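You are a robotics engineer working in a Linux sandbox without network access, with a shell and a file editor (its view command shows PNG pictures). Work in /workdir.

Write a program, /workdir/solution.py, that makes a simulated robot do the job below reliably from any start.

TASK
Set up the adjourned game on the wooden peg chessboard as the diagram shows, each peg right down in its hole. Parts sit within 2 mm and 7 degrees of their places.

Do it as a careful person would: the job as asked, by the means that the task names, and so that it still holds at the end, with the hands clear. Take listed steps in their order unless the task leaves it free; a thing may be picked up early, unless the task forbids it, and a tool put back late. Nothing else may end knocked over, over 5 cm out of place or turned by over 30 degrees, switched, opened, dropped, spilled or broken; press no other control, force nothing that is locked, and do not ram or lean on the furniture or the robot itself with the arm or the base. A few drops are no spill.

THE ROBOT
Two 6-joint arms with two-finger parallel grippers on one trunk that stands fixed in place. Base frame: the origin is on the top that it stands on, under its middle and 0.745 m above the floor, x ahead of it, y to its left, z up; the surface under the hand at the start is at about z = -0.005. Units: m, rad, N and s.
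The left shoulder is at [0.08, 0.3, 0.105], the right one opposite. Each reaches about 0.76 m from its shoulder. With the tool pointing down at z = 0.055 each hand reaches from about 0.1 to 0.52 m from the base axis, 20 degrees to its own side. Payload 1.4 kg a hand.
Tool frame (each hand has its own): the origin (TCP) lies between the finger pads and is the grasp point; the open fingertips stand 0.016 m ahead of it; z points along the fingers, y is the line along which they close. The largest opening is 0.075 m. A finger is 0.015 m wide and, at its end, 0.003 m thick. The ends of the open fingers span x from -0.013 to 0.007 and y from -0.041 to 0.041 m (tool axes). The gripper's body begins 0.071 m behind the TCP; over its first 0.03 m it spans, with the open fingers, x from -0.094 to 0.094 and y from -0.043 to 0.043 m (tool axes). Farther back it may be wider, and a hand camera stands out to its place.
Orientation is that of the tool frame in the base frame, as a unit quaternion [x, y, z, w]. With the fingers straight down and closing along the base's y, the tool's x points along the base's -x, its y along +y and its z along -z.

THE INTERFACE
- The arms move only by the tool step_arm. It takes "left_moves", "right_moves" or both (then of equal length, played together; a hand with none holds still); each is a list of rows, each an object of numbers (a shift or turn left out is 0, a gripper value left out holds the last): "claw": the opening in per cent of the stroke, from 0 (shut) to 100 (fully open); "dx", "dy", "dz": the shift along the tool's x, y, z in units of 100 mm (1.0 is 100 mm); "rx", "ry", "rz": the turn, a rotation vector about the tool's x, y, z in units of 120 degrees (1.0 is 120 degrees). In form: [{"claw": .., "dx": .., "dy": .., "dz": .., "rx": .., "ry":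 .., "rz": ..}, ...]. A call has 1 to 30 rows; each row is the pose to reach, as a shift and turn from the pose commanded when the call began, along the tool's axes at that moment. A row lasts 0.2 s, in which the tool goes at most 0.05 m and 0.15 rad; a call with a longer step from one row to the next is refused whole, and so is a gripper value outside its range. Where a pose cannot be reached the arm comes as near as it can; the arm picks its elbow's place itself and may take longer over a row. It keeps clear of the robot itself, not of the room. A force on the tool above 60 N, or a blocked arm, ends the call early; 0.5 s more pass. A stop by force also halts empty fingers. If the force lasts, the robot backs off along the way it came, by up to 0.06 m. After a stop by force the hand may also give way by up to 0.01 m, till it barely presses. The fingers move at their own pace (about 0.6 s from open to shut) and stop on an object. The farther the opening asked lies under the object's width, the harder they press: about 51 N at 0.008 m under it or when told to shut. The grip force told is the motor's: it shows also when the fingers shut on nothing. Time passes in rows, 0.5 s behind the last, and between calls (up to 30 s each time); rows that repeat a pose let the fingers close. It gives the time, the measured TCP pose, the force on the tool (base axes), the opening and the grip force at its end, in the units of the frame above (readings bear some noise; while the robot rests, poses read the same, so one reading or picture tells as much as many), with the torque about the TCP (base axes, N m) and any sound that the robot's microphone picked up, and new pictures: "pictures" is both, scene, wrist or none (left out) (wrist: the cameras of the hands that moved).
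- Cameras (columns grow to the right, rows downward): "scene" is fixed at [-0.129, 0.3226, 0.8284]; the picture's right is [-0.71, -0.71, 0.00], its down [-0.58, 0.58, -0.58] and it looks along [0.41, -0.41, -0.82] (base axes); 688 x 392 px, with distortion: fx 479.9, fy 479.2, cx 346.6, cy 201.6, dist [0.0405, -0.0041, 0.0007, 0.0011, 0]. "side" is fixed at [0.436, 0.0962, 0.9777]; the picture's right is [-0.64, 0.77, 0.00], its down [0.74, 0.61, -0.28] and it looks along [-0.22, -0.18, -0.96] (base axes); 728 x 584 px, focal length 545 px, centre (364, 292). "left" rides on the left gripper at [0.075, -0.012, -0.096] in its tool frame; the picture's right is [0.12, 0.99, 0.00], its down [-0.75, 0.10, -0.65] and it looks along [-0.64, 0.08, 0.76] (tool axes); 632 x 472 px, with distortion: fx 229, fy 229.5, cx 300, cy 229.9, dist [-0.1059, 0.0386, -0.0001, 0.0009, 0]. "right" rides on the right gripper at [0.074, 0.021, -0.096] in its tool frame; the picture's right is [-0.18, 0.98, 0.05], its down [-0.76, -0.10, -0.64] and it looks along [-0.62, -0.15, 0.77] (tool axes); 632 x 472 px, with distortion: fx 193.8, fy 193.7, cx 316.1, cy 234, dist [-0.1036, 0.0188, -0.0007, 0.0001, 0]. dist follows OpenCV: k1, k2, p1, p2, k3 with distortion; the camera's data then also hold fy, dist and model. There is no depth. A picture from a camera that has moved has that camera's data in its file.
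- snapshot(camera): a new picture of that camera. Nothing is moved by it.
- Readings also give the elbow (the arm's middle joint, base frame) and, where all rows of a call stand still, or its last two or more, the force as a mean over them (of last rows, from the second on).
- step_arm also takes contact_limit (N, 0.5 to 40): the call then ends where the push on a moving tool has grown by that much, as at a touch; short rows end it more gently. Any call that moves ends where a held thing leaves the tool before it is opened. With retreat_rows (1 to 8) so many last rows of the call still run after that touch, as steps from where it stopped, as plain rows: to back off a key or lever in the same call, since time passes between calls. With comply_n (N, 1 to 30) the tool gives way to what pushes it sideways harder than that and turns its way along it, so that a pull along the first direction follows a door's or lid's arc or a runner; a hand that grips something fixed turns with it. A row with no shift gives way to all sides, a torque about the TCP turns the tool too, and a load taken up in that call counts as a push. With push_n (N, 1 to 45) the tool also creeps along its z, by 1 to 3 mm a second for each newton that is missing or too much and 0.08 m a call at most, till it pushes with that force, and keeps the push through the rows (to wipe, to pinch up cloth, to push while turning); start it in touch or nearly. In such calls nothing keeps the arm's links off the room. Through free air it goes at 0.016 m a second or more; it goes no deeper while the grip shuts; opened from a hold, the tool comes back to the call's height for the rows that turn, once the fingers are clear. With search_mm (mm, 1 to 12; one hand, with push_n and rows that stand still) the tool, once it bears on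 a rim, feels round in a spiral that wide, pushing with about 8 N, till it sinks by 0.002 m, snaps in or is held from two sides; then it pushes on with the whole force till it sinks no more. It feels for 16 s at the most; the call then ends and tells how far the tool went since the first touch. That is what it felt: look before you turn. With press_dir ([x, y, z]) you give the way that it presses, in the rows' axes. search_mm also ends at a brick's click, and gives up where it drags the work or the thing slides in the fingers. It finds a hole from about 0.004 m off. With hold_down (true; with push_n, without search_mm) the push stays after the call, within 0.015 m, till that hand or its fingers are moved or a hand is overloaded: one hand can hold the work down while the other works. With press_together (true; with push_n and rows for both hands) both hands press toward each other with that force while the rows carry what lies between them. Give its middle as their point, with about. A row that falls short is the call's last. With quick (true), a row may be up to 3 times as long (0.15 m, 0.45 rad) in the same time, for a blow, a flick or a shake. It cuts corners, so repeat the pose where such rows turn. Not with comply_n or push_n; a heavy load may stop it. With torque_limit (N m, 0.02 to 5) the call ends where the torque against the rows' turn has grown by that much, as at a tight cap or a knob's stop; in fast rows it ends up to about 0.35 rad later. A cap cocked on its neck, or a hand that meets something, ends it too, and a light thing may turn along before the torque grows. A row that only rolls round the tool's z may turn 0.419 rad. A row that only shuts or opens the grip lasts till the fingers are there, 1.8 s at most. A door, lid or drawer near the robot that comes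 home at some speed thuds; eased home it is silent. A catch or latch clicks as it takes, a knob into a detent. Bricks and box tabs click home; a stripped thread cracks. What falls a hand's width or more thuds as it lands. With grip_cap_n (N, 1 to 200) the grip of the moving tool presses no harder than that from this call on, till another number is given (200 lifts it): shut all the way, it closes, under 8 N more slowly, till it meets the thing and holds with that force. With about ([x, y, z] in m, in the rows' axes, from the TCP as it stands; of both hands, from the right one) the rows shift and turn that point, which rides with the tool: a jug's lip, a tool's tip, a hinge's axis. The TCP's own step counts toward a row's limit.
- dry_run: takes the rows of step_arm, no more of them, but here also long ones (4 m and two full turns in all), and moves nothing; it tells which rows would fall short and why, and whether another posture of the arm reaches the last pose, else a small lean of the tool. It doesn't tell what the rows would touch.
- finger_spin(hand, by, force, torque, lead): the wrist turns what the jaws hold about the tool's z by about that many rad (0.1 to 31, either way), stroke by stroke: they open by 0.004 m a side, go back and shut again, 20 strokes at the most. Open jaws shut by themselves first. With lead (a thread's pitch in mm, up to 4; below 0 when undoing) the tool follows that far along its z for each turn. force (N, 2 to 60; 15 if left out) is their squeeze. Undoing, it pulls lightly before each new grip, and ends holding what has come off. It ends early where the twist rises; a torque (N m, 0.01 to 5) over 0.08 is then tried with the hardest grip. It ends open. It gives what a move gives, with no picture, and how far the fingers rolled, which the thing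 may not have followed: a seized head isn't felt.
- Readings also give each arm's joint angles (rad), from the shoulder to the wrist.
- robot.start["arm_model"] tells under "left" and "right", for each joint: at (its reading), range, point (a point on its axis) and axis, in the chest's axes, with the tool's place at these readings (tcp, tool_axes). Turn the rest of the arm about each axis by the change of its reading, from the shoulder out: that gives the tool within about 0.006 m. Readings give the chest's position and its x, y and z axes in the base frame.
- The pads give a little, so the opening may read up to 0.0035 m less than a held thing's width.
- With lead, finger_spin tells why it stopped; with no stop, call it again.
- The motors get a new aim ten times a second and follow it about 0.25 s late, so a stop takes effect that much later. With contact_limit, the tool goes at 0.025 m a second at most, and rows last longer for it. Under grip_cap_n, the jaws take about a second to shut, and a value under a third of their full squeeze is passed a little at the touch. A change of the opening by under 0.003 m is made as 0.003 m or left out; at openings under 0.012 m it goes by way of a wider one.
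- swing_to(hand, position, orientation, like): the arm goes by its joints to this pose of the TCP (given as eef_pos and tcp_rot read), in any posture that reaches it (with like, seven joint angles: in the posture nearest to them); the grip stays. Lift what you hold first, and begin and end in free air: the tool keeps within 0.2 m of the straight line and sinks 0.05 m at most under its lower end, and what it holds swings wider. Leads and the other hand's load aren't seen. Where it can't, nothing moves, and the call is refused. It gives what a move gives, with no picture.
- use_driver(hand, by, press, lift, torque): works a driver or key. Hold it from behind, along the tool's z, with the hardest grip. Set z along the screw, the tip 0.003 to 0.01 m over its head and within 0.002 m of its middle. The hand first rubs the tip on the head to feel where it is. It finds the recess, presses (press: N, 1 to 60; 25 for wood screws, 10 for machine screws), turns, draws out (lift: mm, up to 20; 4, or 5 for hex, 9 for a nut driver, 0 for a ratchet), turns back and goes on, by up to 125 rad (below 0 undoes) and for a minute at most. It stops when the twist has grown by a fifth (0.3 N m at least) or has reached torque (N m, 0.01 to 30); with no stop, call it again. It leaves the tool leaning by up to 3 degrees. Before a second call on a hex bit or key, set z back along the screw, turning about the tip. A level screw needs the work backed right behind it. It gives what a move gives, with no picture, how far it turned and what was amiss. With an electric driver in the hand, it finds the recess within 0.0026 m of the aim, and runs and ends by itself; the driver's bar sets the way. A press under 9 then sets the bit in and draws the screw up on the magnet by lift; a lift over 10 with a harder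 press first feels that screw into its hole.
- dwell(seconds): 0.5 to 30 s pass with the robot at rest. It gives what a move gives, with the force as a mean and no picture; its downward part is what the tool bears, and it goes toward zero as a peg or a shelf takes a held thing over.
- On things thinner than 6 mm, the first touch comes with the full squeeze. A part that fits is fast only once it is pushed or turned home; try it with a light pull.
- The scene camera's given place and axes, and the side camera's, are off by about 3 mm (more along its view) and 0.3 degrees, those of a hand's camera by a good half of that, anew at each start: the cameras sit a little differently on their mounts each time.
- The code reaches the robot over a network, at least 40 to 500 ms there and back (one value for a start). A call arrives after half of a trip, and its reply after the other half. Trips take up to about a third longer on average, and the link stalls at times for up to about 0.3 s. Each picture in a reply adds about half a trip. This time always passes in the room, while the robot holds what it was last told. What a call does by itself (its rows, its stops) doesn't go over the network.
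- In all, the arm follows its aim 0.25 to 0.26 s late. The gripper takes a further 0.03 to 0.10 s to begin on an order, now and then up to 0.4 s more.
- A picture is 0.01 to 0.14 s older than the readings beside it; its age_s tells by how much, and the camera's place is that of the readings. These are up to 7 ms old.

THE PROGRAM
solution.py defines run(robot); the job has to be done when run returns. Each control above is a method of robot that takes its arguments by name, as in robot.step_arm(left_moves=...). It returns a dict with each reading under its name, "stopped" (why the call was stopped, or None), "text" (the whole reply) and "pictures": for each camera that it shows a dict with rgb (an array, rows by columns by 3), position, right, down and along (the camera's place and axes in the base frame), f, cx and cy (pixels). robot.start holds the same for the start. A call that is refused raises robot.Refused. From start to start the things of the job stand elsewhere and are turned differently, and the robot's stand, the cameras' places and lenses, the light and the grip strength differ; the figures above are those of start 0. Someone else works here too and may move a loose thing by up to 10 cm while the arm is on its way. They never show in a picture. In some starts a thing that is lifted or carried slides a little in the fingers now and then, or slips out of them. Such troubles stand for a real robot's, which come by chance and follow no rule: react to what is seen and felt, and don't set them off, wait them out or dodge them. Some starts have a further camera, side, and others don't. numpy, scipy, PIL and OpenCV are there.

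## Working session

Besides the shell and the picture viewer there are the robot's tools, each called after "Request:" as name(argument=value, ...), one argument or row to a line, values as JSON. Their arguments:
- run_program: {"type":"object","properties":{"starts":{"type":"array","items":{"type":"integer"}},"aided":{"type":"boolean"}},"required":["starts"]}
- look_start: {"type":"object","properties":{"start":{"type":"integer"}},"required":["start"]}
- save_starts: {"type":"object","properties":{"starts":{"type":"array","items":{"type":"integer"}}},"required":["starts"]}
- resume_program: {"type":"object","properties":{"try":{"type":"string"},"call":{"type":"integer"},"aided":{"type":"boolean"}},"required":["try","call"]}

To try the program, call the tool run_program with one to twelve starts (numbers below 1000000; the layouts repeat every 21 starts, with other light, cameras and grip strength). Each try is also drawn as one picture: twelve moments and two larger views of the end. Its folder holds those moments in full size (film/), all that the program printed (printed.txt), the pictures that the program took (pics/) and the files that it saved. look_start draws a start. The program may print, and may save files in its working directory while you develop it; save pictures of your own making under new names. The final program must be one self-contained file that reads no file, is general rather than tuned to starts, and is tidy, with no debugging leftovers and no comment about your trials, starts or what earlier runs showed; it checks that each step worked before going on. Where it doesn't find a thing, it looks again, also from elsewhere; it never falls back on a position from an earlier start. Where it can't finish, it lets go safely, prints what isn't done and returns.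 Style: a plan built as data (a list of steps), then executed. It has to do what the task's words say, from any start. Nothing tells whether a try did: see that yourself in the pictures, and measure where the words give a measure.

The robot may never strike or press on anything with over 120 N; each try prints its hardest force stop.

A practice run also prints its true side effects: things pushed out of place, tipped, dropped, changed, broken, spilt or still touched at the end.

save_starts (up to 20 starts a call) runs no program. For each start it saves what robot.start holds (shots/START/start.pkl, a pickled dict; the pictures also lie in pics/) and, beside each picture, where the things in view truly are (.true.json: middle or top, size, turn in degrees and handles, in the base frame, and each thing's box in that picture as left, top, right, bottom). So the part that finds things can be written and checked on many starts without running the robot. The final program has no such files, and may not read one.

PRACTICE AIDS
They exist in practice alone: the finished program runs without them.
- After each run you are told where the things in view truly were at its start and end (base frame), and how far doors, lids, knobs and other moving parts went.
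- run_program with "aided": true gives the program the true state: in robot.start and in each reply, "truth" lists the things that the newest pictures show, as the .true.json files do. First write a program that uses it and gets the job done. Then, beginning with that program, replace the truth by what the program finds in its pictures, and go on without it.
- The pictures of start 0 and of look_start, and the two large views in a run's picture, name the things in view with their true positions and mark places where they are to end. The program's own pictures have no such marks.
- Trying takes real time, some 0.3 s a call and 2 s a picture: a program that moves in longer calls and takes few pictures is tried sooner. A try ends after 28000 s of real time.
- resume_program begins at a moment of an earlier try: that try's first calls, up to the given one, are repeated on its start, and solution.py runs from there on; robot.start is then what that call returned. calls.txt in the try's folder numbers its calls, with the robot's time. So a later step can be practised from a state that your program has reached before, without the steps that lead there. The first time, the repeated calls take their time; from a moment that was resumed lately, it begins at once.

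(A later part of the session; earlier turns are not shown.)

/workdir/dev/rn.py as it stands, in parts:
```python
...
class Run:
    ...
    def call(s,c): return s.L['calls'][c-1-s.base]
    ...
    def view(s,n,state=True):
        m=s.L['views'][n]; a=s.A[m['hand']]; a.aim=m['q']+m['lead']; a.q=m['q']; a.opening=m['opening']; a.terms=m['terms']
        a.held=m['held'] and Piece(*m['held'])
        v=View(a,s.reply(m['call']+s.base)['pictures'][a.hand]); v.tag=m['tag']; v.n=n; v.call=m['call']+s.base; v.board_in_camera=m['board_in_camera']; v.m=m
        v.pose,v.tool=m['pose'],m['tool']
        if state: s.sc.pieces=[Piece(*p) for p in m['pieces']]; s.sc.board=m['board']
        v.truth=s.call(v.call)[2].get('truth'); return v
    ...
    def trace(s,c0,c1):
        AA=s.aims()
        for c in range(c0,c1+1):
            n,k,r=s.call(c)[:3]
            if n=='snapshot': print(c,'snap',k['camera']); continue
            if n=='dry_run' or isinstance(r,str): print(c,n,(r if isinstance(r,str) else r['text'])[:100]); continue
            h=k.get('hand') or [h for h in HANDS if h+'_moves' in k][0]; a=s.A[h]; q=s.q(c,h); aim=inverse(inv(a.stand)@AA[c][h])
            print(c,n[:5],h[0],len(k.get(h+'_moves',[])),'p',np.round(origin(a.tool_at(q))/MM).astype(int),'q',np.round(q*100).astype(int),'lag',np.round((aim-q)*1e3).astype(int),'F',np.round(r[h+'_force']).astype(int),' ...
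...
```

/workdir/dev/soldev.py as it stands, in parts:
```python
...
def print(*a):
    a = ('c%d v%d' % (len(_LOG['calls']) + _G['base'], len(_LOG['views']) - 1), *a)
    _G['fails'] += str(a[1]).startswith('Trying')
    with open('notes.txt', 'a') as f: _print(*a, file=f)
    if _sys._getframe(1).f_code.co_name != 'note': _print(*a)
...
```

Request:
run_program(
  starts=[1,2,6,8,14,16,18,20],
  aided=true,
)

```text
start 1: the program ran to its end; ended at 2012 s after 1326 calls; force stops 0; side effects: none; picture: runs/022_start1/film.png
truly, at the start (base frame, m): wooden peg chessboard middle [0.309, -0.137, 0.008], turned -90.0 degrees; cream peg king middle [0.146, -0.199, 0.005], turned -143.0 degrees; cream peg queen middle [0.423, 0.067, 0.005], turned -13.0 degrees; cream peg rook middle [0.251, 0.117, 0.019], turned 84.0 degrees; cream peg bishop middle [0.313, 0.124, 0.023], turned 48.0 degrees; cream peg knight middle [0.121, -0.014, 0.02], turned -82.0 degrees; cream peg pawn middle [0.084, 0.042, 0.016], turned -2.0 degrees; cream peg pawn middle [0.428, 0.16, 0.016], turned -133.0 degrees; cream peg pawn middle [0.384, 0.129, 0.016], turned 46.0 degrees; red peg king middle [0.383, -0.41, 0.005], turned 150.0 degrees; red peg queen middle [0.144, -0.3, 0.005], turned 143.0 degrees; red peg rook middle [0.414, -0.294, 0.019], turned 152.0 degrees; red peg bishop middle [0.206, -0.399, 0.023], turned 137.0 degrees; red peg knight middle [0.281, -0.267, 0.004], turned 92.0 degrees; red peg pawn middle [0.537, -0.334, 0.016], turned 176.0 degrees; red peg pawn middle [0.297, -0.454, 0.016], turned 111.0 degrees
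truly, at the end (base frame, m): wooden peg chessboard middle [0.309, -0.137, 0.008], turned -90.0 degrees; cream peg king middle [0.218, -0.202, 0.042], turned -2.0 degrees; cream peg queen middle [0.271, -0.124, 0.038], turned -162.0 degrees; cream peg rook middle [0.219, -0.15, 0.032], turned -53.0 degrees; cream peg bishop middle [0.271, -0.072, 0.036], turned 113.0 degrees; cream peg knight middle [0.322, -0.15, 0.033], turned -91.0 degrees; cream peg pawn middle [0.244, -0.176, 0.029], turned -77.0 degrees; cream peg pawn middle [0.297, -0.046, 0.029], turned 176.0 degrees; cream peg pawn middle [0.27, -0.228, 0.029], turned -79.0 degrees; red peg king middle [0.4, -0.228, 0.042], turned 130.0 degrees; red peg queen middle [0.374, -0.098, 0.038], turned 133.0 degrees; red peg rook middle [0.4, -0.176, 0.032], turned 66.0 degrees; red peg bishop middle [0.323, -0.098, 0.036], turned -146.0 degrees; red peg knight middle [0.348, -0.176, 0.033], turned -91.0 degrees; red peg pawn middle [0.349, -0.046, 0.029], turned 141.0 degrees; red peg pawn middle [0.374, -0.202, 0.029], turned 18.0 degrees
c278 v51 Trying anew: the fingers missed the red pawn
c492 v79 REFUSED swing_to it found no way there; nothing moved
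c493 v79   [robot] right hand would fall short: row 2, 3, 4 (row 2: the arm would meet the robot's body; short by 0.005 m and 0.0 rad; no clear posture reaches the last pose from here)
c493 v79 Planning anew: the right hand would come too near the robot
c1326 v173 The position is set up
c1326 v173 real 2391 cpu 323 MB 520

start 2: the program ran to its end; ended at 1651 s after 1104 calls; force stops 0; side effects: none; picture: runs/022_start2/film.png
truly, at the start (base frame, m): wooden peg chessboard middle [0.348, -0.081, 0.01], turned -98.0 degrees; cream peg king middle [0.35, 0.189, 0.007], turned -68.0 degrees; cream peg queen middle [0.399, 0.186, 0.007], turned 167.0 degrees; cream peg rook middle [0.484, 0.096, 0.021], turned -77.0 degrees; cream peg bishop middle [0.447, 0.139, 0.024], turned 46.0 degrees; cream peg knight middle [0.189, 0.152, 0.022], turned 87.0 degrees; cream peg pawn middle [0.445, 0.211, 0.018], turned -127.0 degrees; cream peg pawn middle [0.215, 0.079, 0.018], turned 99.0 degrees; cream peg pawn middle [0.18, 0.03, 0.018], turned 126.0 degrees; red peg king middle [0.335, -0.333, 0.007], turned 83.0 degrees; red peg queen middle [0.114, -0.039, 0.007], turned -17.0 degrees; red peg rook middle [0.334, -0.213, 0.015], turned -16.0 degrees; red peg bishop middle [0.264, -0.414, 0.024], turned 57.0 degrees; red peg knight middle [0.488, -0.237, 0.022], turned -130.0 degrees; red peg pawn middle [0.455, -0.359, 0.018], turned -104.0 degrees; red peg pawn middle [0.14, -0.197, 0.018], turned 54.0 degrees
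truly, at the end (base frame, m): wooden peg chessboard middle [0.348, -0.081, 0.01], turned -98.0 degrees; cream peg king middle [0.249, -0.133, 0.044], turned -168.0 degrees; cream peg queen middle [0.311, -0.062, 0.04], turned -23.0 degrees; cream peg rook middle [0.256, -0.081, 0.034], turned -115.0 degrees; cream peg bishop middle [0.318, -0.011, 0.037], turned 24.0 degrees; cream peg knight middle [0.359, -0.095, 0.035], turned -98.0 degrees; cream peg pawn middle [0.347, 0.011, 0.031], turned -90.0 degrees; cream peg pawn middle [0.278, -0.11, 0.031], turned 110.0 degrees; cream peg pawn middle [0.297, -0.166, 0.031], turned 127.0 degrees; red peg king middle [0.426, -0.182, 0.044], turned 126.0 degrees; red peg queen middle [0.418, -0.051, 0.04], turned 141.0 degrees; red peg rook middle [0.433, -0.131, 0.034], turned -78.0 degrees; red peg bishop middle [0.366, -0.044, 0.037], turned -8.0 degrees; red peg knight middle [0.382, -0.124, 0.035], turned -98.0 degrees; red peg pawn middle [0.404, -0.154, 0.031], turned -74.0 degrees; red peg pawn middle [0.398, 0.005, 0.031], turned -16.0 degrees
c785 v97 Trying anew: the red queen slipped from the fingers
c1104 v141 The position is set up
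c1104 v141 real 2086 cpu 280 MB 1089

start 6: the program ran to its end; ended at 1510 s after 1018 calls; force stops 0; side effects: none; picture: runs/022_start6/film.png
truly, at the start (base frame, m): wooden peg chessboard middle [0.382, -0.333, 0.006], turned -87.0 degrees; cream peg king middle [0.163, -0.112, 0.003], turned 79.0 degrees; cream peg queen middle [0.164, -0.297, 0.004], turned -36.0 degrees; cream peg rook middle [0.177, -0.21, 0.018], turned 143.0 degrees; cream peg bishop middle [0.474, -0.15, 0.021], turned 118.0 degrees; cream peg knight middle [0.338, -0.077, 0.019], turned 143.0 degrees; cream peg pawn middle [0.393, -0.079, 0.015], turned 148.0 degrees; cream peg pawn middle [0.227, -0.14, 0.015], turned -173.0 degrees; cream peg pawn middle [0.449, -0.042, 0.015], turned -124.0 degrees; red peg king middle [0.379, -0.609, 0.003], turned -44.0 degrees; red peg queen middle [0.119, -0.504, 0.004], turned 9.0 degrees; red peg rook middle [0.153, -0.574, 0.018], turned -23.0 degrees; red peg bishop middle [0.501, -0.487, 0.021], turned -112.0 degrees; red peg knight middle [0.532, -0.607, 0.019], turned 16.0 degrees; red peg pawn middle [0.444, -0.689, 0.015], turned -106.0 degrees; red peg pawn middle [0.211, -0.627, 0.015], turned 13.0 degrees
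truly, at the end (base frame, m): wooden peg chessboard middle [0.382, -0.333, 0.006], turned -87.0 degrees; cream peg king middle [0.295, -0.402, 0.04], turned -34.0 degrees; cream peg queen middle [0.343, -0.322, 0.037], turned 178.0 degrees; cream peg rook middle [0.292, -0.35, 0.031], turned -98.0 degrees; cream peg bishop middle [0.34, -0.27, 0.034], turned -176.0 degrees; cream peg knight middle [0.396, -0.345, 0.032], turned -88.0 degrees; cream peg pawn middle [0.348, -0.425, 0.028], turned -19.0 degrees; cream peg pawn middle [0.319, -0.375, 0.028], turned -58.0 degrees; cream peg pawn middle [0.365, -0.243, 0.028], turned -30.0 degrees; red peg king middle [0.478, -0.419, 0.04], turned 76.0 degrees; red peg queen middle [0.445, -0.291, 0.037], turned 123.0 degrees; red peg rook middle [0.475, -0.367, 0.031], turned -63.0 degrees; red peg bishop middle [0.394, -0.293, 0.034], turned 2.0 degrees; red peg knight middle [0.423, -0.37, 0.032], turned -87.0 degrees; red peg pawn middle [0.45, -0.395, 0.028], turned -95.0 degrees; red peg pawn middle [0.4, -0.423, 0.028], turned 2.0 degrees
c1018 v146 The position is set up
c1018 v146 real 2087 cpu 357 MB 1030

start 8: the program ran to its end; ended at 1781 s after 1194 calls; force stops 0; side effects: none; picture: runs/022_start8/film.png
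truly, at the start (base frame, m): wooden peg chessboard middle [0.273, -0.022, 0.008], turned 8.0 degrees; cream peg king middle [0.445, -0.011, 0.005], turned -30.0 degrees; cream peg queen middle [0.447, 0.184, 0.006], turned 90.0 degrees; cream peg rook middle [0.194, 0.119, 0.02], turned 94.0 degrees; cream peg bishop middle [0.273, 0.237, 0.005], turned 9.0 degrees; cream peg knight middle [0.157, 0.121, 0.021], turned 6.0 degrees; cream peg pawn middle [0.455, 0.069, 0.017], turned 72.0 degrees; cream peg pawn middle [0.464, 0.13, 0.017], turned 78.0 degrees; cream peg pawn middle [0.446, 0.23, 0.017], turned -170.0 degrees; red peg king middle [0.203, -0.214, 0.005], turned -124.0 degrees; red peg queen middle [0.174, -0.294, 0.006], turned 2.0 degrees; red peg rook middle [0.457, -0.133, 0.02], turned 24.0 degrees; red peg bishop middle [0.228, -0.3, 0.023], turned -158.0 degrees; red peg knight middle [0.472, -0.264, 0.021], turned -147.0 degrees; red peg pawn middle [0.501, -0.192, 0.017], turned 131.0 degrees; red peg pawn middle [0.474, -0.078, 0.017], turned 66.0 degrees
truly, at the end (base frame, m): wooden peg chessboard middle [0.273, -0.022, 0.008], turned 8.0 degrees; cream peg king middle [0.35, -0.103, 0.042], turned 8.0 degrees; cream peg queen middle [0.266, -0.062, 0.039], turned 19.0 degrees; cream peg rook middle [0.299, -0.11, 0.033], turned -48.0 degrees; cream peg bishop middle [0.214, -0.07, 0.036], turned -154.0 degrees; cream peg knight middle [0.284, -0.007, 0.034], turned 8.0 degrees; cream peg pawn middle [0.321, -0.081, 0.03], turned 54.0 degrees; cream peg pawn middle [0.369, -0.048, 0.03], turned 53.0 degrees; cream peg pawn middle [0.185, -0.048, 0.03], turned -134.0 degrees; red peg king middle [0.351, 0.081, 0.042], turned 38.0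 degrees; red peg queen middle [0.225, 0.037, 0.039], turned 158.0 degrees; red peg rook middle [0.299, 0.074, 0.033], turned 57.0 degrees; red peg bishop middle [0.233, -0.014, 0.036], turned -175.0 degrees; red peg knight middle [0.306, 0.022, 0.034], turned 7.0 degrees; red peg pawn middle [0.361, 0.004, 0.03], turned 178.0 degrees; red peg pawn middle [0.329, 0.052, 0.03], turned 89.0 degrees
c890 v114 Trying anew: the red queen slipped from the fingers
c1194 v155 The position is set up
c1194 v155 real 2193 cpu 296 MB 841

start 14: the program ran to its end; ended at 2012 s after 1303 calls; force stops 5, the hardest at 73 N; side effects: none; picture: runs/022_start14/film.png
truly, at the start (base frame, m): wooden peg chessboard middle [0.333, -0.18, 0.003], turned -82.0 degrees; cream peg king middle [0.318, 0.08, 0.001], turned -81.0 degrees; cream peg queen middle [0.083, -0.074, 0.001], turned -147.0 degrees; cream peg rook middle [0.481, 0.11, 0.015], turned 118.0 degrees; cream peg bishop middle [0.435, 0.005, 0.018], turned -147.0 degrees; cream peg knight middle [0.149, -0.138, 0.016], turned 169.0 degrees; cream peg pawn middle [0.058, -0.133, 0.012], turned 6.0 degrees; cream peg pawn middle [0.172, 0.005, 0.012], turned 71.0 degrees; cream peg pawn middle [0.152, 0.063, 0.012], turned -20.0 degrees; red peg king middle [0.168, -0.483, 0.001], turned -124.0 degrees; red peg queen middle [0.16, -0.305, 0.001], turned 152.0 degrees; red peg rook middle [0.402, -0.322, 0.015], turned 37.0 degrees; red peg bishop middle [0.27, -0.528, 0.018], turned -72.0 degrees; red peg knight middle [0.463, -0.42, 0.016], turned 89.0 degrees; red peg pawn middle [0.246, -0.475, 0.012], turned -10.0 degrees; red peg pawn middle [0.451, -0.317, 0.012], turned 48.0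 degrees
truly, at the end (base frame, m): wooden peg chessboard middle [0.333, -0.18, 0.003], turned -82.0 degrees; cream peg king middle [0.252, -0.256, 0.037], turned 86.0 degrees; cream peg queen middle [0.292, -0.172, 0.034], turned -80.0 degrees; cream peg rook middle [0.245, -0.205, 0.028], turned 179.0 degrees; cream peg bishop middle [0.286, -0.121, 0.031], turned -97.0 degrees; cream peg knight middle [0.348, -0.191, 0.029], turned -82.0 degrees; cream peg pawn middle [0.307, -0.276, 0.025], turned 54.0 degrees; cream peg pawn middle [0.274, -0.227, 0.025], turned -5.0 degrees; cream peg pawn middle [0.307, -0.091, 0.025], turned -8.0 degrees; red peg king middle [0.435, -0.257, 0.037], turned 46.0 degrees; red peg queen middle [0.392, -0.132, 0.034], turned -14.0 degrees; red peg rook middle [0.428, -0.206, 0.028], turned -47.0 degrees; red peg bishop middle [0.341, -0.139, 0.031], turned 36.0 degrees; red peg knight middle [0.377, -0.213, 0.029], turned -83.0 degrees; red peg pawn middle [0.406, -0.235, 0.025], turned -24.0 degrees; red peg pawn middle [0.359, -0.084, 0.025], turned 85.0 degrees
c412 v66 Trying anew: the cream rook does not show where it was put
c782 v112 Trying anew: the cream queen slipped from the fingers
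c826 v124 REFUSED swing_to it found no way there; nothing moved
c890 v140 Trying anew: the left hand met something
c895 v140 Freeing the left hand: stopped in row 8 (left hand): the force on the tool passed its limit at 72 N (the readings are from after the stop); the commanded pose is now the measured one
c898 v140 Freeing the left hand: stopped in row 4 (left hand): the force on the tool passed its limit at 60 N (the readings are from after the stop); the commanded pose is now the measured one
c901 v140 Freeing the left hand: stopped in row 8 (left hand): the force on the tool passed its limit at 72 N (the readings are from after the stop); the commanded pose is now the measured one
c902 v140 REFUSED swing_to it found no way there; nothing moved
c904 v140 Freeing the left hand: stopped in row 7 (left hand): the force on the tool passed its limit at 73 N (the readings are from after the stop); the commanded pose is now the measured one
c905 v140 REFUSED swing_to it found no way there; nothing moved
c907 v140 Freeing the left hand: stopped in row 6 (left hand): the force on the tool passed its limit at 72 N (the readings are from after the stop); the commanded pose is now the measured one
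c909 v140 Could not put the cream queen on d3: stopped in row 1 (left hand): the arm was blocked (arm near the robot's body); the commanded pose is now the measured one
c912 v140 REFUSED swing_to it found no way there; nothing moved
c1303 v196 The position is set up
c1303 v196 real 2539 cpu 412 MB 927

start 16: the program ran to its end; ended at 1888 s after 1196 calls; force stops 0; side effects: none; picture: runs/022_start16/film.png
truly, at the start (base frame, m): wooden peg chessboard middle [0.309, -0.063, 0.009], turned -94.0 degrees; cream peg king middle [0.119, 0.059, 0.006], turned 41.0 degrees; cream peg queen middle [0.243, 0.185, 0.006], turned 89.0 degrees; cream peg rook middle [0.304, 0.196, 0.02], turned -120.0 degrees; cream peg bishop middle [0.195, 0.101, 0.024], turned -157.0 degrees; cream peg knight middle [0.43, 0.179, 0.022], turned -129.0 degrees; cream peg pawn middle [0.066, 0.132, 0.017], turned 1.0 degrees; cream peg pawn middle [0.112, -0.033, 0.017], turned 39.0 degrees; cream peg pawn middle [0.054, 0.077, 0.017], turned 167.0 degrees; red peg king middle [0.141, -0.204, 0.006], turned 93.0 degrees; red peg queen middle [0.149, -0.325, 0.006], turned -114.0 degrees; red peg rook middle [0.1, -0.147, 0.02], turned 161.0 degrees; red peg bishop middle [0.144, -0.161, 0.024], turned 1.0 degrees; red peg knight middle [0.529, -0.232, 0.022], turned 85.0 degrees; red peg pawn middle [0.352, -0.367, 0.017], turned -2.0 degrees; red peg pawn middle [0.282, -0.374, 0.017], turned 42.0 degrees
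truly, at the end (base frame, m): wooden peg chessboard middle [0.309, -0.063, 0.009], turned -94.0 degrees; cream peg king middle [0.215, -0.122, 0.043], turned 25.0 degrees; cream peg queen middle [0.271, -0.048, 0.04], turned 44.0 degrees; cream peg rook middle [0.218, -0.07, 0.033], turned -91.0 degrees; cream peg bishop middle [0.275, 0.004, 0.037], turned -102.0 degrees; cream peg knight middle [0.322, -0.077, 0.035], turned -94.0 degrees; cream peg pawn middle [0.302, 0.028, 0.03], turned 22.0 degrees; cream peg pawn middle [0.265, -0.151, 0.03], turned 91.0 degrees; cream peg pawn middle [0.242, -0.098, 0.03], turned -123.0 degrees; red peg king middle [0.394, -0.159, 0.043], turned 97.0 degrees; red peg queen middle [0.377, -0.028, 0.04], turned 126.0 degrees; red peg rook middle [0.398, -0.108, 0.033], turned -176.0 degrees; red peg bishop middle [0.325, -0.024, 0.037], turned 101.0 degrees; red peg knight middle [0.346, -0.104, 0.035], turned -95.0 degrees; red peg pawn middle [0.37, -0.132, 0.03], turned 145.0 degrees; red peg pawn middle [0.316, -0.155, 0.03], turned 130.0 degrees
c794 v97 Trying anew: stopped in row 11 (right hand): the arm was blocked (arm near the robot's body); the commanded pose is now the measured one
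c835 v104 Trying anew: the red queen slipped from the fingers
c1196 v162 The position is set up
c1196 v162 real 2358 cpu 339 MB 682

start 18: the program ran to its end; ended at 2381 s after 1589 calls; force stops 0; side effects: none; picture: runs/022_start18/film.png
truly, at the start (base frame, m): wooden peg chessboard middle [0.336, -0.082, 0.003], turned -87.0 degrees; cream peg king middle [0.183, 0.127, 0.0], turned -62.0 degrees; cream peg queen middle [0.465, 0.221, 0.001], turned 43.0 degrees; cream peg rook middle [0.097, 0.052, 0.015], turned -33.0 degrees; cream peg bishop middle [0.13, 0.165, 0.018], turned 62.0 degrees; cream peg knight middle [0.496, 0.109, 0.016], turned -174.0 degrees; cream peg pawn middle [0.168, 0.044, 0.012], turned 38.0 degrees; cream peg pawn middle [0.356, 0.17, 0.012], turned 62.0 degrees; cream peg pawn middle [0.443, 0.087, 0.012], turned -24.0 degrees; red peg king middle [0.322, -0.231, 0.0], turned -93.0 degrees; red peg queen middle [0.144, -0.347, 0.001], turned -33.0 degrees; red peg rook middle [0.203, -0.401, 0.015], turned 124.0 degrees; red peg bishop middle [0.298, -0.405, 0.018], turned -24.0 degrees; red peg knight middle [0.346, -0.39, 0.016], turned 59.0 degrees; red peg pawn middle [0.433, -0.252, 0.012], turned 127.0 degrees; red peg pawn middle [0.441, -0.34, 0.012], turned 67.0 degrees
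truly, at the end (base frame, m): wooden peg chessboard middle [0.336, -0.082, 0.003], turned -87.0 degrees; cream peg king middle [0.249, -0.152, 0.037], turned 51.0 degrees; cream peg queen middle [0.296, -0.072, 0.034], turned -130.0 degrees; cream peg rook middle [0.245, -0.1, 0.028], turned 81.0 degrees; cream peg bishop middle [0.293, -0.019, 0.031], turned 30.0 degrees; cream peg knight middle [0.35, -0.094, 0.029], turned -82.0 degrees; cream peg pawn middle [0.273, -0.125, 0.025], turned 54.0 degrees; cream peg pawn middle [0.318, 0.008, 0.025], turned 145.0 degrees; cream peg pawn middle [0.302, -0.175, 0.025], turned 18.0 degrees; red peg king middle [0.432, -0.168, 0.037], turned 17.0 degrees; red peg queen middle [0.399, -0.039, 0.034], turned -175.0 degrees; red peg rook middle [0.429, -0.116, 0.028], turned -124.0 degrees; red peg bishop middle [0.347, -0.042, 0.031], turned 4.0 degrees; red peg knight middle [0.377, -0.119, 0.029], turned -87.0 degrees; red peg pawn middle [0.404, -0.144, 0.025], turned 143.0 degrees; red peg pawn middle [0.354, -0.173, 0.025], turned 166.0 degrees
c600 v77 Trying anew: the peg of the cream knight did not find its hole
c728 v109 Trying anew: the cream knight does not show where it was
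c1118 v158 Trying anew: the cream queen does not show where it was put
c1227 v175 Trying anew: the right hand met something
c1589 v224 The position is set up
c1589 v224 real 2916 cpu 523 MB 881

start 20: the program ran to its end; ended at 2039 s after 1388 calls; force stops 0; side effects: none; picture: runs/022_start20/film.png
truly, at the start (base frame, m): wooden peg chessboard middle [0.343, -0.096, 0.01], turned -97.0 degrees; cream peg king middle [0.127, 0.183, 0.008], turned -116.0 degrees; cream peg queen middle [0.239, 0.164, 0.008], turned 155.0 degrees; cream peg rook middle [0.456, 0.116, 0.022], turned 65.0 degrees; cream peg bishop middle [0.175, -0.174, 0.025], turned -50.0 degrees; cream peg knight middle [0.37, 0.178, 0.007], turned 158.0 degrees; cream peg pawn middle [0.168, 0.043, 0.019], turned -99.0 degrees; cream peg pawn middle [0.183, 0.119, 0.019], turned 107.0 degrees; cream peg pawn middle [0.167, -0.036, 0.019], turned 96.0 degrees; red peg king middle [0.457, -0.421, 0.008], turned -164.0 degrees; red peg queen middle [0.169, -0.377, 0.008], turned -128.0 degrees; red peg rook middle [0.195, -0.246, 0.022], turned 162.0 degrees; red peg bishop middle [0.424, -0.273, 0.025], turned 98.0 degrees; red peg knight middle [0.359, -0.358, 0.007], turned -177.0 degrees; red peg pawn middle [0.187, -0.315, 0.019], turned 142.0 degrees; red peg pawn middle [0.461, -0.328, 0.019], turned -38.0 degrees
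truly, at the end (base frame, m): wooden peg chessboard middle [0.343, -0.096, 0.01], turned -97.0 degrees; cream peg king middle [0.245, -0.15, 0.044], turned 166.0 degrees; cream peg queen middle [0.306, -0.079, 0.041], turned 12.0 degrees; cream peg rook middle [0.252, -0.098, 0.035], turned 22.0 degrees; cream peg bishop middle [0.312, -0.027, 0.038], turned 55.0 degrees; cream peg knight middle [0.355, -0.11, 0.036], turned -97.0 degrees; cream peg pawn middle [0.274, -0.127, 0.032], turned 161.0 degrees; cream peg pawn middle [0.341, -0.004, 0.032], turned -52.0 degrees; cream peg pawn middle [0.294, -0.182, 0.032], turned 4.0 degrees; red peg king middle [0.423, -0.197, 0.044], turned 116.0 degrees; red peg queen middle [0.412, -0.065, 0.041], turned 52.0 degrees; red peg rook middle [0.429, -0.146, 0.035], turned -160.0 degrees; red peg bishop middle [0.361, -0.059, 0.038], turned 107.0 degrees; red peg knight middle [0.377, -0.139, 0.036], turned -102.0 degrees; red peg pawn middle [0.393, -0.01, 0.032], turned -125.0 degrees; red peg pawn middle [0.4, -0.168, 0.032], turned -13.0 degrees
c151 v38 Trying anew: the cream pawn does not show where it was
c1388 v178 The position is set up
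c1388 v178 real 2396 cpu 286 MB 864
```

```bash
cd /workdir; ls runs/022_start14; cat dev/fl.sh; sh dev/fl.sh 022_start14 2>&1 | cut -c1-200
```

```text
calls.txt
ck
film
film.png
log.pkl
notes.txt
pics
printed.txt
solution.py
#!/bin/bash
# the notes of each failed move
for r in "$@"; do echo "== $r"; awk '/MOVE/{buf=""} {buf=buf $0 "\n"} /Trying|LEFT|Could not/{ if ($0 !~ /too near the robot/) printf "%s", buf; buf=""}' /workdir/runs/$r/notes.txt | sed 's/  */ /g; s/\[ /[/g; s/ \]/]/g' | cut -c1-140; done
== 022_start14
c374 v62 MOVE cream rook e1 left cost 10.4 h37 slant-30 pad [-1. 7.] w14 open 28 at [478.9 123.9 24.]
c381 v63 pick cream rook score 0.68>0.67 d [-1.7 -0.2 -0.] err[-3.4 -0.2 0.9] tilt 0/0
c386 v63 grip [0.5 -0.9 -1.] 14.5
c392 v64 held score 0.39 dtip [-3.8 -1.2 -0.2] sl -30 w 14.5 err[1. -1.9 -1.8] tilt 2/1
c394 v65 held score 0.38 dtip [-1.7 -0.3 0.] sl -30 w 14.5 err[0.9 -3.7 -0.7] tilt 3/1
c397 v65 felt 3.2
c406 v65 down (0, 0) 5.5 [0.4 -4.6 -5.5]
c407 v65 press [3.1 -9.9 -6.8]
c412 v66 put cream rook score 0.68>0.15 d [2.5 -4.6 0.] err[-1.5 18.8 3.5] tilt 0/94
c412 v66 Trying anew: the cream rook does not show where it was put
c769 v111 MOVE cream queen d3 right cost 5.6 h51 slant-90 pad [-2.5 9.5] w14 open 28 swing at [141.3 -134.8 8.1]
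c774 v112 pick cream queen score 0.80>0.67 d [0.6 0.9 0.1] err[0.4 -1.1 -0.8] tilt 92/93
c779 v112 grip [1.3 0.6 -1.8] 13.9
c782 v112 Trying anew: the cream queen slipped from the fingers
c872 v139 MOVE cream queen d3 left cost 54.3 h28 slant0 pad [2. 11.] w57 open 71 stopover at [52.8 33.5 9.8]
c879 v140 pick cream queen score 0.40>0.48 d [0.2 -0.6 0.] err[-0.1 -1.6 0.9] tilt 93/93
c887 v140 grip [-1.1 -1.5 0.6] 56.1
c890 v140 Trying anew: the left hand met something
c895 v140 Freeing the left hand: stopped in row 8 (left hand): the force on the tool passed its limit at 72 N (the readings are from after t
c898 v140 Freeing the left hand: stopped in row 4 (left hand): the force on the tool passed its limit at 60 N (the readings are from after t
c901 v140 Freeing the left hand: stopped in row 8 (left hand): the force on the tool passed its limit at 72 N (the readings are from after t
c902 v140 REFUSED swing_to it found no way there; nothing moved
c904 v140 Freeing the left hand: stopped in row 7 (left hand): the force on the tool passed its limit at 73 N (the readings are from after t
c905 v140 REFUSED swing_to it found no way there; nothing moved
c907 v140 Freeing the left hand: stopped in row 6 (left hand): the force on the tool passed its limit at 72 N (the readings are from after t
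c909 v140 Could not put the cream queen on d3: stopped in row 1 (left hand): the arm was blocked (arm near the robot's body); the commanded 
```

```bash
cd /workdir/dev; grep -n "MOVE cream queen\|found" ../runs/022_start14/notes.txt | cut -c1-170; cat > t.py <<'E'
from rn import *
R=Run('022_start14'); R.trace(873,916)
V=[R.view(n) for n in (140,141,142,143)]
cv2.imwrite('/workdir/v/a.png',np.vstack([np.hstack([v.rgb[...,::-1] for v in V[:2]]),np.hstack([v.rgb[...,::-1] for v in V[2:]])]).astype(np.uint8))
E
python t.py
```

```text
2:c124 v34 found cpa:0.68/0.58 cpa:0.65/0.60 cpa:0.39/0.74 rpa:0.64/0.70 rpa:0.64/0.68 rpa:0.50/0.65 cbi:0.67/0.47 rbi:0.58/0.56 rqu:0.53/0.34 cqu:0.52/0.32 cro:0.68/0.52
3:c136 v38 found ckn:0.58/0.62 rkn:0.57/1.00
71:c437 v72 found 
73:c446 v75 found cro:0.35/0.48
131:c711 v101 MOVE cream queen d3 right cost 21.3 h12 slant100 pad [-2.5  9.5] w20 open 34  stopover at [ 88.3 -75.4   8.9]
137:c754 v108 found 
139:c769 v111 found 
140:c769 v111 MOVE cream queen d3 right cost 5.6 h51 slant-90 pad [-2.5  9.5] w14 open 28 swing  at [ 141.3 -134.8    8.1]
146:c804 v118 found cqu:0.22/0.09
147:c816 v122 found 
148:c826 v124 REFUSED swing_to it found no way there; nothing moved
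149:c872 v139 found cqu:0.40/1.00
150:c872 v139 MOVE cream queen d3 left cost 54.3 h28 slant0 pad [ 2. 11.] w57 open 71  stopover at [52.8 33.5  9.8]
157:c902 v140 REFUSED swing_to it found no way there; nothing moved
159:c905 v140 REFUSED swing_to it found no way there; nothing moved
205:c912 v140 REFUSED swing_to it found no way there; nothing moved
223:c1028 v154 found cqu:0.69/1.00
241:c1136 v168 found 
243:c1145 v171 found rki:0.54/1.00
257:c1226 v184 found 
258:c1226 v184 MOVE cream queen d3 right cost 5.3 h51 slant-100 pad [-2.5  9.5] w14 open 28 swing  at [148.9  70.2  10.1]
270:c1297 v196 found 
873 step_ r 25 p [ 208 -434  211] q [-75 -29 174 149  -1   1] lag [-4 -6  7 14  9 -8] F [1 0 1] w74 
874 swing r 0 p [ 208 -434  211] q [-75 -29 174 149  -1   1] lag [-3 -6  5 14  7 -9] F [-1  0  0] w74 
875 step_ l 18 p [ 62  39 109] q [-108  -10  223   99  -59  148] lag [ -6   8   7 -14  -9  15] F [-1  0  1] w71 
876 swing l 0 p [ 62  38 108] q [-108  -10  222   99  -59  149] lag [ -2   5  10 -14 -10  11] F [0 0 0] w71 
877 dry_run every row is in reach
878 step_ l 5 p [59 37 64] q [-109   -2  235   79  -60  151] lag [ -1  27  24 -42 -16   5] F [0 0 0] w71 
879 snap left
880 step_ l 2 p [60 38 53] q [-109    1  238   73  -60  152] lag [  5  32  22 -45 -18   2] F [0 0 1] w71 
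881 step_ l 2 p [61 38 46] q [-108    3  239   70  -61  151] lag [  1  26  22 -44 -10  -4] F [0 0 1] w71 
882 step_ l 3 p [59 39 26] q [-109    8  243   62  -60  151] lag [ -8  32  21 -53  10   6] F [0 0 1] w71 
883 step_ l 2 p [58 39 20] q [-110   10  244   59  -59  151] lag [ -5  33  24 -57   5   4] F [0 0 0] w71 
884 step_ l 2 p [62 35 35] q [-109    6  240   65  -60  151] lag [  3   5  15 -34 -11  -2] F [-1  1  0] w71 
885 step_ l 2 p [60 36 26] q [-109    8  243   60  -60  152] lag [ -5  32  20 -45 -13   4] F [ 1 -1 -1] w71 
886 step_ l 2 p [59 37 18] q [-109   11  244   57  -61  151] lag [ -4  32  19 -47  -9  -4] F [1 1 1] w71 
887 step_ l 2 p [57 38 17] q [-110   11  244   57  -60  151] lag [ -1  32  16 -45 -10  -3] F [ 0 -1  1] w56 
888 step_ l 3 p [58 38 34] q [-109    6  242   65  -60  151] lag [  4 -22 -17  31  -5  -7] F [ 0  0 -1] w56 
889 step_ l 7 p [58 38 34] q [-109    6  242   65  -60  151] lag [   8 -176 -197  359   -5  -11] F [ 0  0 -2] w56 
890 step_ l 7 p [56 33 11] q [-109   17  245   52  -66  152] lag [  -2 -132  -51  161   54  -22] F [ 0 17 54] w56 
891 swing r 0 p [ 208 -434  211] q [-75 -29 174 149  -1   1] lag [-1 -1  1 -1  3 -1] F [ 0  0 -1] w74 
892 step_ r 1 p [ 208 -434  211] q [-75 -29 174 149  -1   1] lag [-1 -1  1 -1  3 -1] F [0 0 0] w74 
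893 swing l 0 p [57 31 17] q [-108   15  244   53  -67  152] lag [ -4  18   7 -14   8   2] F [1 0 3] w56 
894 step_ l 8 p [58 32 37] q [-108    9  241   63  -67  152] lag [   8 -168 -174  334    5   -7] F [0 0 0] w56 
895 step_ l 8 p [58 32 24] q [-106   16  243   57  -72  152] lag [0 0 0 0 0 0] F [ 0  0 -1] w56 stopped in row 8 (left hand): the force 
896 swing l 0 p [58 31 24] q [-106   16  243   57  -72  152] lag [0 0 0 8 0 2] F [1 1 0] w56 
897 step_ l 8 p [59 31 33] q [-106   13  242   62  -72  151] lag [   8 -197 -190  376   -1  -12] F [ 0 -1 -1] w56 
898 step_ l 8 p [61 28 23] q [-106   17  243   55  -72  151] lag [0 0 0 0 0 0] F [0 1 2] w56 stopped in row 4 (left hand): the force 
899 swing l 0 p [61 28 23] q [-106   17  243   55  -72  151] lag [0 0 0 0 0 0] F [0 0 2] w56 
900 step_ l 8 p [61 28 32] q [-105   14  241   60  -72  151] lag [   7 -199 -190  378    1  -10] F [ 0  0 -1] w56 
901 step_ l 8 p [61 28 34] q [-102   19  242   59  -81  150] lag [0 0 0 0 0 0] F [0 1 6] w56 stopped in row 8 (left hand): the force 
902 swing_to it found no way there; nothing moved
903 step_ l 8 p [62 29 34] q [-102   18  242   59  -80  150] lag [  11 -222 -203  427  -11  -12] F [ 1  0 -2] w56 
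904 step_ l 8 p [66 25 44] q [-98  22 242  58 -91 146] lag [0 0 0 0 0 0] F [1 1 2] w56 stopped in row 7 (left hand): the force 
905 swing_to it found no way there; nothing moved
906 step_ l 8 p [69 23 41] q [-98  22 242  55 -90 146] lag [  11 -244 -193  463  -11  -14] F [1 0 1] w56 
907 step_ l 8 p [76 21 52] q [ -93   29  243   53 -106  142] lag [0 0 0 0 0 0] F [0 0 0] w56 stopped in row 6 (left hand): the force 
908 step_ l 1 p [73 23 57] q [ -94   24  242   58 -103  142] lag [  9   3  -9   5 -30  -8] F [ 0  1 -1] w56 
909 step_ l 1 p [73 22 57] q [ -94   24  243   57 -103  142] lag [0 0 0 0 0 0] F [0 0 0] w56 stopped in row 1 (left hand): the arm wa
910 swing r 0 p [ 208 -434  211] q [-75 -29 174 149  -1   1] lag [ 1  0  0  0  0 -1] F [ 0 -1  0] w74 
911 step_ r 1 p [ 208 -434  211] q [-75 -29 174 149  -1   1] lag [ 1  0  0  0  0 -1] F [0 0 0] w74 
912 swing_to it found no way there; nothing moved
913 step_ l 8 p [ 74  23 146] q [ -93    1  225   99 -103  140] lag [  4 -16  -4   3  -1   4] F [-1  1 -1] w56 
914 step_ l 28 p [150  65 109] q [-140   -3  193  120    2 -126] lag [ -2 -17  13   7   9 -10] F [ 1 -2  1] w56 
915 swing l 0 p [150  67 109] q [-140   -4  193  120    2 -126] lag [ -2 -12   7   6   7 -10] F [0 0 0] w56 
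916 dry_run every row is in reach
```

View /workdir/v/a.png

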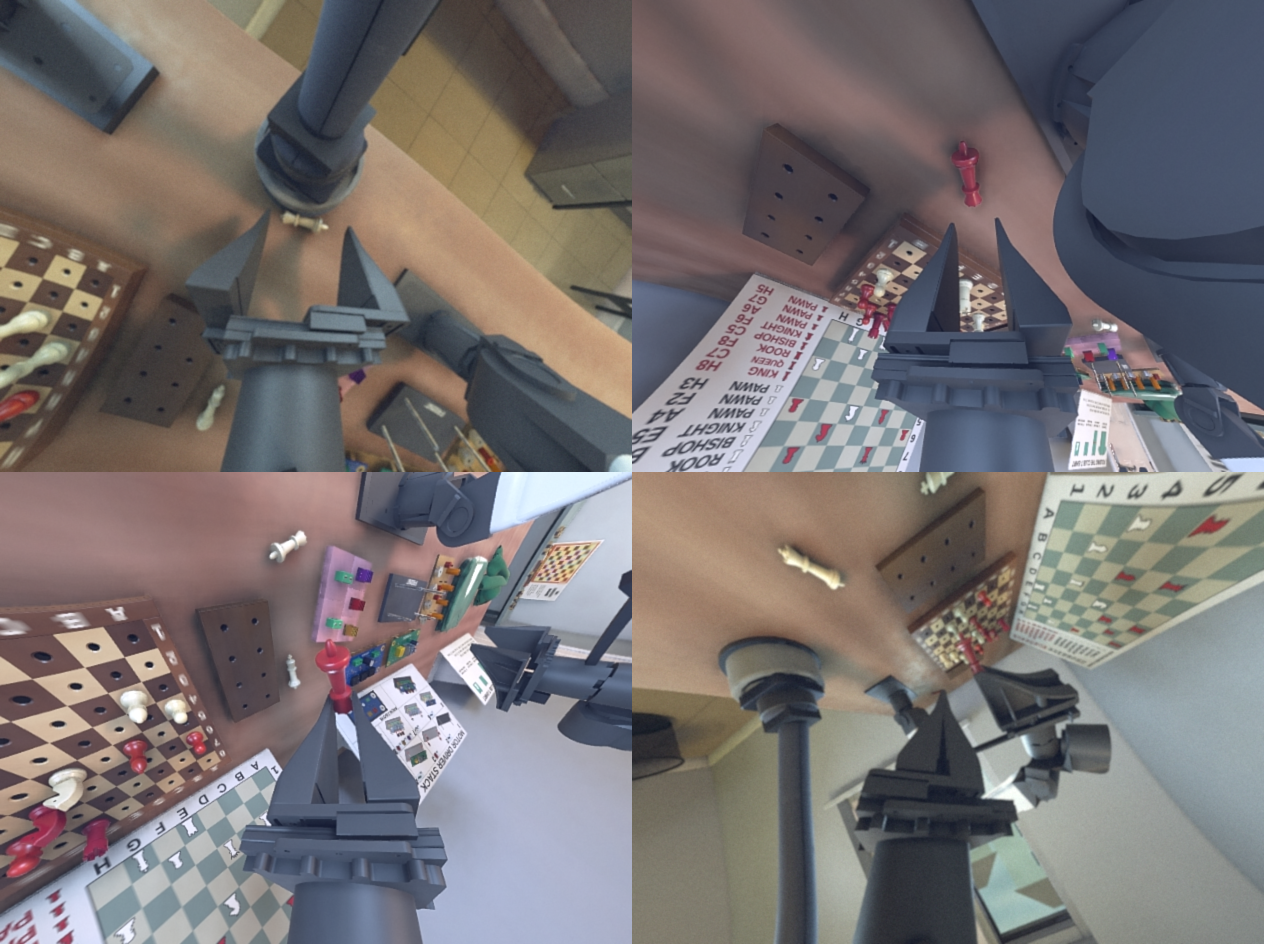

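```bash
cd /workdir/dev; cat > t.py <<'E'
from rn import *
R=Run('022_start14'); r=R.call(889)[2]; print(r['text'][:900]); print([k for k in r]); print(R.call(888)[2]['time_s'],r['time_s'])
print('--16'); R=Run('022_start16'); R.trace(786,800)
print('--18'); R=Run('022_start18'); R.trace(1214,1234)
E
python t.py; sh fl.sh 022_start16 022_start18
```

```text
time_s: 1413.0
left_eef_pos: [0.0519, 0.0315, 0.0271]
left_tcp_rot: [-0.195, 0.935, -0.087, -0.285]
left_force: [0.3, 0.0, -1.7]
left_torque: [-0.04, -0.04, 0.01]
left_grip_width: 0.0561
left_grip_force: 34.0
left_joint angles: [1.093, 0.059, 0.0, 2.416, 0.649, 0.965, 1.508]
left_elbow: [0.0761, 0.268, 0.3691]
left hand out of reach, approached as far as the arm can: row 1 (row 1: the arm would meet the robot's body; short by 0.011 m and 0.0 rad)
right_eef_pos: [0.1949, -0.427, 0.2025]
right_tcp_rot: [0.359, 0.928, -0.041, 0.094]
right_force: [1.8, 0.4, 0.5]
right_torque: [-0.01, -0.01, 0.03]
right_grip_width: 0.0745
right_grip_force: 0.0
right_joint angles: [-0.747, -0.295, 0.0, 1.744, 1.487, 1.578, -0.009]
right_elbow: [0.0179, -0.262, 0.358]
left joints allow a turn about the tool's z of: [0.0, -0.175]
chest position: [0.0, -0.0, 0.105]
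chest axes: [[1.0, 0.0, 0.0], [0.0, 1.0, 0.0], [
['stopped', 'text', 'time_s', 'left_eef_pos', 'left_tcp_rot', 'left_force', 'left_torque', 'left_grip_width', 'left_grip_force', 'left_joint angles', 'left_elbow', 'left hand out of reach, approached as far as the arm can', 'right_eef_pos', 'right_tcp_rot', 'right_force', 'right_torque', 'right_grip_width', 'right_grip_force', 'right_joint angles', 'right_elbow', "left joints allow a turn about the tool's z of", 'chest position', 'chest axes', 'truth', 'pictures']
1412.2 1413.0
--16
786 step_ l 3 p [277 -42  73] q [-102   62  120  122   -1   -6] lag [  6  19  39 -41 -18  -9] F [ 1 -1 10] w13 
787 step_ l 1 p [277 -42  74] q [-102   62  120  123   -1   -6] lag [  2   7   8 -11  -7  -4] F [0 0 1] w13 
788 step_ l 2 p [276 -42  74] q [-102   62  120  123   -2   -6] lag [  1   7   8 -11  -2  -3] F [ 0  1 -1] w29 
789 step_ l 3 p [276 -41  92] q [-102   63  111  131   -2   -6] lag [  1   8 -11   9  -2  -3] F [-1  0 -1] w29 
790 step_ l 2 p [275 -40 106] q [-102   63  105  137   -2   -6] lag [  1  13 -16  12  -3  -3] F [-2  3 -1] w29 
791 snap left
792 step_ l 24 p [235 353 204] q [ 29 -29 174 149   0  -1] lag [ 10 -10   8   9   1   5] F [1 0 1] w29 
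793 swing l 0 p [234 353 204] q [ 29 -29 174 149   0  -1] lag [ 6 -9  7  7  1  6] F [1 0 0] w29 
794 step_ r 11 p [ 172 -318  114] q [ 44 -31 225 150 -29  36] lag [0 0 0 0 0 0] F [0 1 0] w71 stopped in row 11 (right hand): the arm 
795 swing l 0 p [235 353 203] q [ 29 -29 174 149   0  -1] lag [ 1  1 -1  2  0  1] F [0 0 0] w29 
796 step_ l 1 p [235 353 203] q [ 29 -29 174 149   0  -1] lag [ 1  1 -1  2  0  1] F [ 0 -1  0] w29 
797 swing r 0 p [ 172 -318  114] q [ 44 -31 225 150 -29  36] lag [-2  2 -1  0  2  0] F [ 1 -1 -1] w71 
798 step_ r 1 p [ 172 -318  114] q [ 44 -31 225 150 -29  36] lag [-3  2 -9 11  2 -1] F [ 0  0 -1] w71 
799 step_ r 10 p [ 247 -331  203] q [-15 -30 176 150  -1   1] lag [-5  3 -9  1 12 -5] F [0 0 0] w71 
800 swing r 0 p [ 247 -331  203] q [-15 -30 176 150  -1   1] lag [-1  2 -9  0  8 -7] F [-1  1  0] w71 
--18
1214 step_ r 1 p [307 -73  75] q [ 77  29 171 112  12  81] lag [ 3  8  6 -8 -5  3] F [0 0 4] w14 
1215 step_ r 2 p [307 -73  75] q [ 77  29 171 112  12  81] lag [ 3  7  6 -8 -5  3] F [0 0 0] w29 
1216 step_ r 3 p [306 -74  93] q [ 77  28 165 120  12  81] lag [  3 -13 -14  13  -5   3] F [ 0  0 -1] w29 
1217 step_ r 2 p [306 -74 106] q [ 77  28 160 125  12  81] lag [  3 -14 -17  17  -5   2] F [ 0  0 -1] w29 
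1218 snap right
1219 step_ r 14 p [ 170 -330  109] q [  5 -39 226 148  -1  86] lag [-12 -14  13  12 -12  15] F [1 0 1] w34 
1220 swing r 0 p [ 169 -331  108] q [  4 -40 226 148  -1  87] lag [ -3  -8   9  12 -13   4] F [1 0 0] w34 
1221 dry_run every row is in reach
1222 step_ r 5 p [ 165 -337   57] q [  1 -36 245 127  -3  89] lag [  5  14   3  -9 -10  -2] F [0 1 0] w34 
1223 snap right
1224 step_ r 2 p [ 165 -336   48] q [  2 -34 248 123  -2  90] lag [ 11   1  10 -14   7  -4] F [1 0 1] w34 
1225 step_ r 1 p [ 165 -336   45] q [  2 -34 249 121  -3  90] lag [ 15 -14  20 -27  -9 -15] F [1 0 0] w34 
1226 step_ r 3 p [ 165 -336   46] q [  2 -34 249 121  -3  89] lag [  21   37   85 -122   -5  -27] F [ 1 -1  1] w34 
1227 step_ r 3 p [ 169 -337   62] q [  2 -38 244 128  -3  90] lag [ 18  20  74 -92  -8 -24] F [ 0  0 -1] w34 
1228 swing l 0 p [238 363 208] q [ 30 -30 176 149   1  -1] lag [ 0 -2  2  0  0  0] F [0 0 0] w0 
1229 step_ l 1 p [238 363 208] q [ 30 -30 176 149   1  -1] lag [ 0 -2  2  0  0  0] F [0 0 0] w0 
1230 swing r 0 p [ 169 -337   62] q [  2 -38 244 128  -3  90] lag [-1 -2  0  1  0  1] F [0 0 0] w34 
1231 step_ r 4 p [ 169 -335  109] q [  3 -41 227 148  -3  89] lag [-7 -6 -8 10 -1  5] F [ 0  0 -1] w34 
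1232 step_ r 10 p [ 241 -358  207] q [-29 -31 177 149  -1   1] lag [ -7   6 -17  11   8  -7] F [0 0 0] w34 
1233 swing r 0 p [ 242 -359  209] q [-29 -30 176 149  -1   0] lag [-7  3 -8  9  9 -4] F [ 0  0 -1] w34 
1234 step_ l 19 p [419  65 187] q [-43  21 149  87 -28  51] lag [ -6   8  -5 -16  -7   6] F [2 0 0] w75 
== 022_start16
c791 v97 MOVE red queen c7 right cost 30.7 h28 slant0 pad [-4.5 11.] w57 open 71 stopover at [160.1 -326.2 8.4]
c794 v97 Trying anew: stopped in row 11 (right hand): the arm was blocked (arm near the robot's body); the commanded pose is now the measure
c822 v103 MOVE red queen c7 right cost 33.6 h41 slant100 pad [-4. 12.5] w14 open 22 stopover at [159.7 -327.1 8.8]
c827 v104 pick red queen score 0.55>0.61 d [-0.2 -0.1 -0.1] err[-2.2 -0.9 0.7] tilt 93/93
c832 v104 grip [0.1 0.9 -0.1] 13.5
c835 v104 Trying anew: the red queen slipped from the fingers
== 022_start18
c473 v72 MOVE cream knight e5 right cost 9.5 h33 slant-40 pad [-1. 7.] w10 open 24 at [505.2 113. 24.3]
c478 v73 pick cream knight score 0.51>0.36 d [0.9 1.5 0.2] yaw -87 err[1.8 1.9 0.5] tilt 0/0
c483 v73 grip [-2.6 -0.6 -2.8] 12.4
c489 v74 held score 0.51 dtip [-0.9 -0.8 -0.2] sl -40 w 12.4 yaw -8 err[0.6 1.4 -1.5] tilt 2/2
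c491 v75 held score 0.35 dtip [-0.7 0.5 -0.1] sl -41 w 12.4 yaw -8 err[-0.2 1.7 -1.3] tilt 1/2
c496 v75 felt -0.1
c504 v75 down (0, 0) 0.7 [-0.5 2.9 -0.7]
c507 v76 held score 0.38 dtip [1.1 -0. -0.5] sl -41 w 12.2 yaw -10 err[-0.1 -0.1 -1.1] tilt 1/12
c512 v76 felt -2.1
c524 v76 down (0, 0) 5.2 [-0.2 0.7 -5.2]
c525 v76 press [-0.3 1.1 -5.5]
c536 v76 down (3.5, 0) 0.4 [-0.9 -1. -0.4]
c541 v76 down (-3.5, 0) 2.9 [-0.7 -0.2 -2.9]
c544 v77 held score 0.38 dtip [0.2 -0.3 -0.1] sl -41 w 12.4 yaw -13 err[-0.2 -7.7 1.5] tilt 1/26
c549 v77 felt -0.6
c554 v77 down (2, 3) 0.2 [-0.7 -0.2 -0.2]
c559 v77 down (-2, 3) -0.1 [0.6 -0. 0.1]
c568 v77 down (-2, -3) 4.6 [1.4 -1.2 -4.6]
c569 v77 press [1.3 -1.1 -4.9]
c580 v77 down (2, -3) 2.4 [0.2 2.5 -2.4]
c588 v77 down (7, 0) 0.0 [0.5 -0.5 -0.]
c599 v77 down (-7, 0) 0.3 [0. 1.6 -0.3]
c600 v77 Trying anew: the peg of the cream knight did not find its hole
c721 v108 MOVE cream knight e5 left cost 20.5 h12 slant90 pad [-1. 7.] w20 open 34 stopover at [155.1 -9.9 9.5]
c728 v109 pick cream knight score 0.32>0.13 d [3.1 -1.4 -0.] yaw 141 err[1.9 -0.1 0.5] tilt 96/96
c728 v109 Trying anew: the cream knight does not show where it was
c1005 v149 MOVE cream queen d3 left cost 18.0 h51 slant-100 pad [-2.5 9.5] w14 open 28 swing at [473.3 224.4 8.]
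c1012 v150 pick cream queen score 0.61>0.59 d [0.6 0.3 0.4] err[1.6 0.4 -0.6] tilt 94/93
c1017 v150 grip [-0.3 0.6 -0.8] 13.8
c1022 v151 held score 0.49 dtip [0.3 -0.3 -0.5] sl -100 w 13.8 err[-0.3 1.2 -0.6] tilt 88/87
c1031 v151 pushed [-0.1 -0.4 1.6] [0.1 1.7 6.1]
c1034 v152 side score 0.49 dtip [-39. 1. 59.9] sl -13 w 13.8 err[-0.6 -2.4 1.6] tilt 45/36
c1041 v153 held score 0.57 dtip [0.4 7.6 -1.] sl -13 w 13.2 err[-0.2 -0.3 -0.9] tilt 8/8
c1045 v154 held score 0.60 dtip [0.4 0.2 -0.3] sl -13 w 13.2 err[-0. -0.2 -0.4] tilt 2/3
c1047 v155 held score 0.61 dtip [-0.2 0.7 -0.4] sl -13 w 13.2 err[0.3 0.3 -0.3] tilt 2/2
c1052 v155 felt -1.4
c1057 v155 down (0, 0) 1.1 [3.4 -4.1 -1.1]
c1060 v156 held score 0.52 dtip [6. 3.8 -1.] sl -14 w 13.0 err[-1.6 1. -1.2] tilt 6/14
c1065 v156 felt -2.6
c1070 v156 down (0, 0) 1.4 [3.1 -2.5 -1.4]
c1078 v156 down (3.5, 0) 1.5 [0. 0.4 -1.5]
c1086 v156 down (-3.5, 0) 1.9 [-0.5 1.2 -1.9]
c1089 v157 held score 0.46 dtip [3.6 0.7 -0.3] sl -14 w 13.0 err[-2.8 2.2 -1.] tilt 6/26
c1094 v157 felt -3.0
c1103 v157 down (2, 3) 1.8 [2.1 -1.6 -1.8]
c1112 v157 down (-2, 3) 4.1 [2.5 -1.7 -4.1]
c1113 v157 press [7.8 -8.5 -10.9]
c1118 v158 put cream queen score 0.61>0.07 d [2.8 4.1 0.] err[1. 29.1 10.5] tilt 0/93
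c1118 v158 Trying anew: the cream queen does not show where it was put
c1218 v174 MOVE red queen c7 right cost 20.2 h12 slant100 pad [-2.5 9.5] w20 open 34 stopover at [154.9 -346.2 8.4]
c1223 v175 pick red queen score 0.36>0.41 d [-1.6 -0.2 -0.1] err[-2.6 -0.1 -0.7] tilt 93/93
c1227 v175 Trying anew: the right hand met something
```

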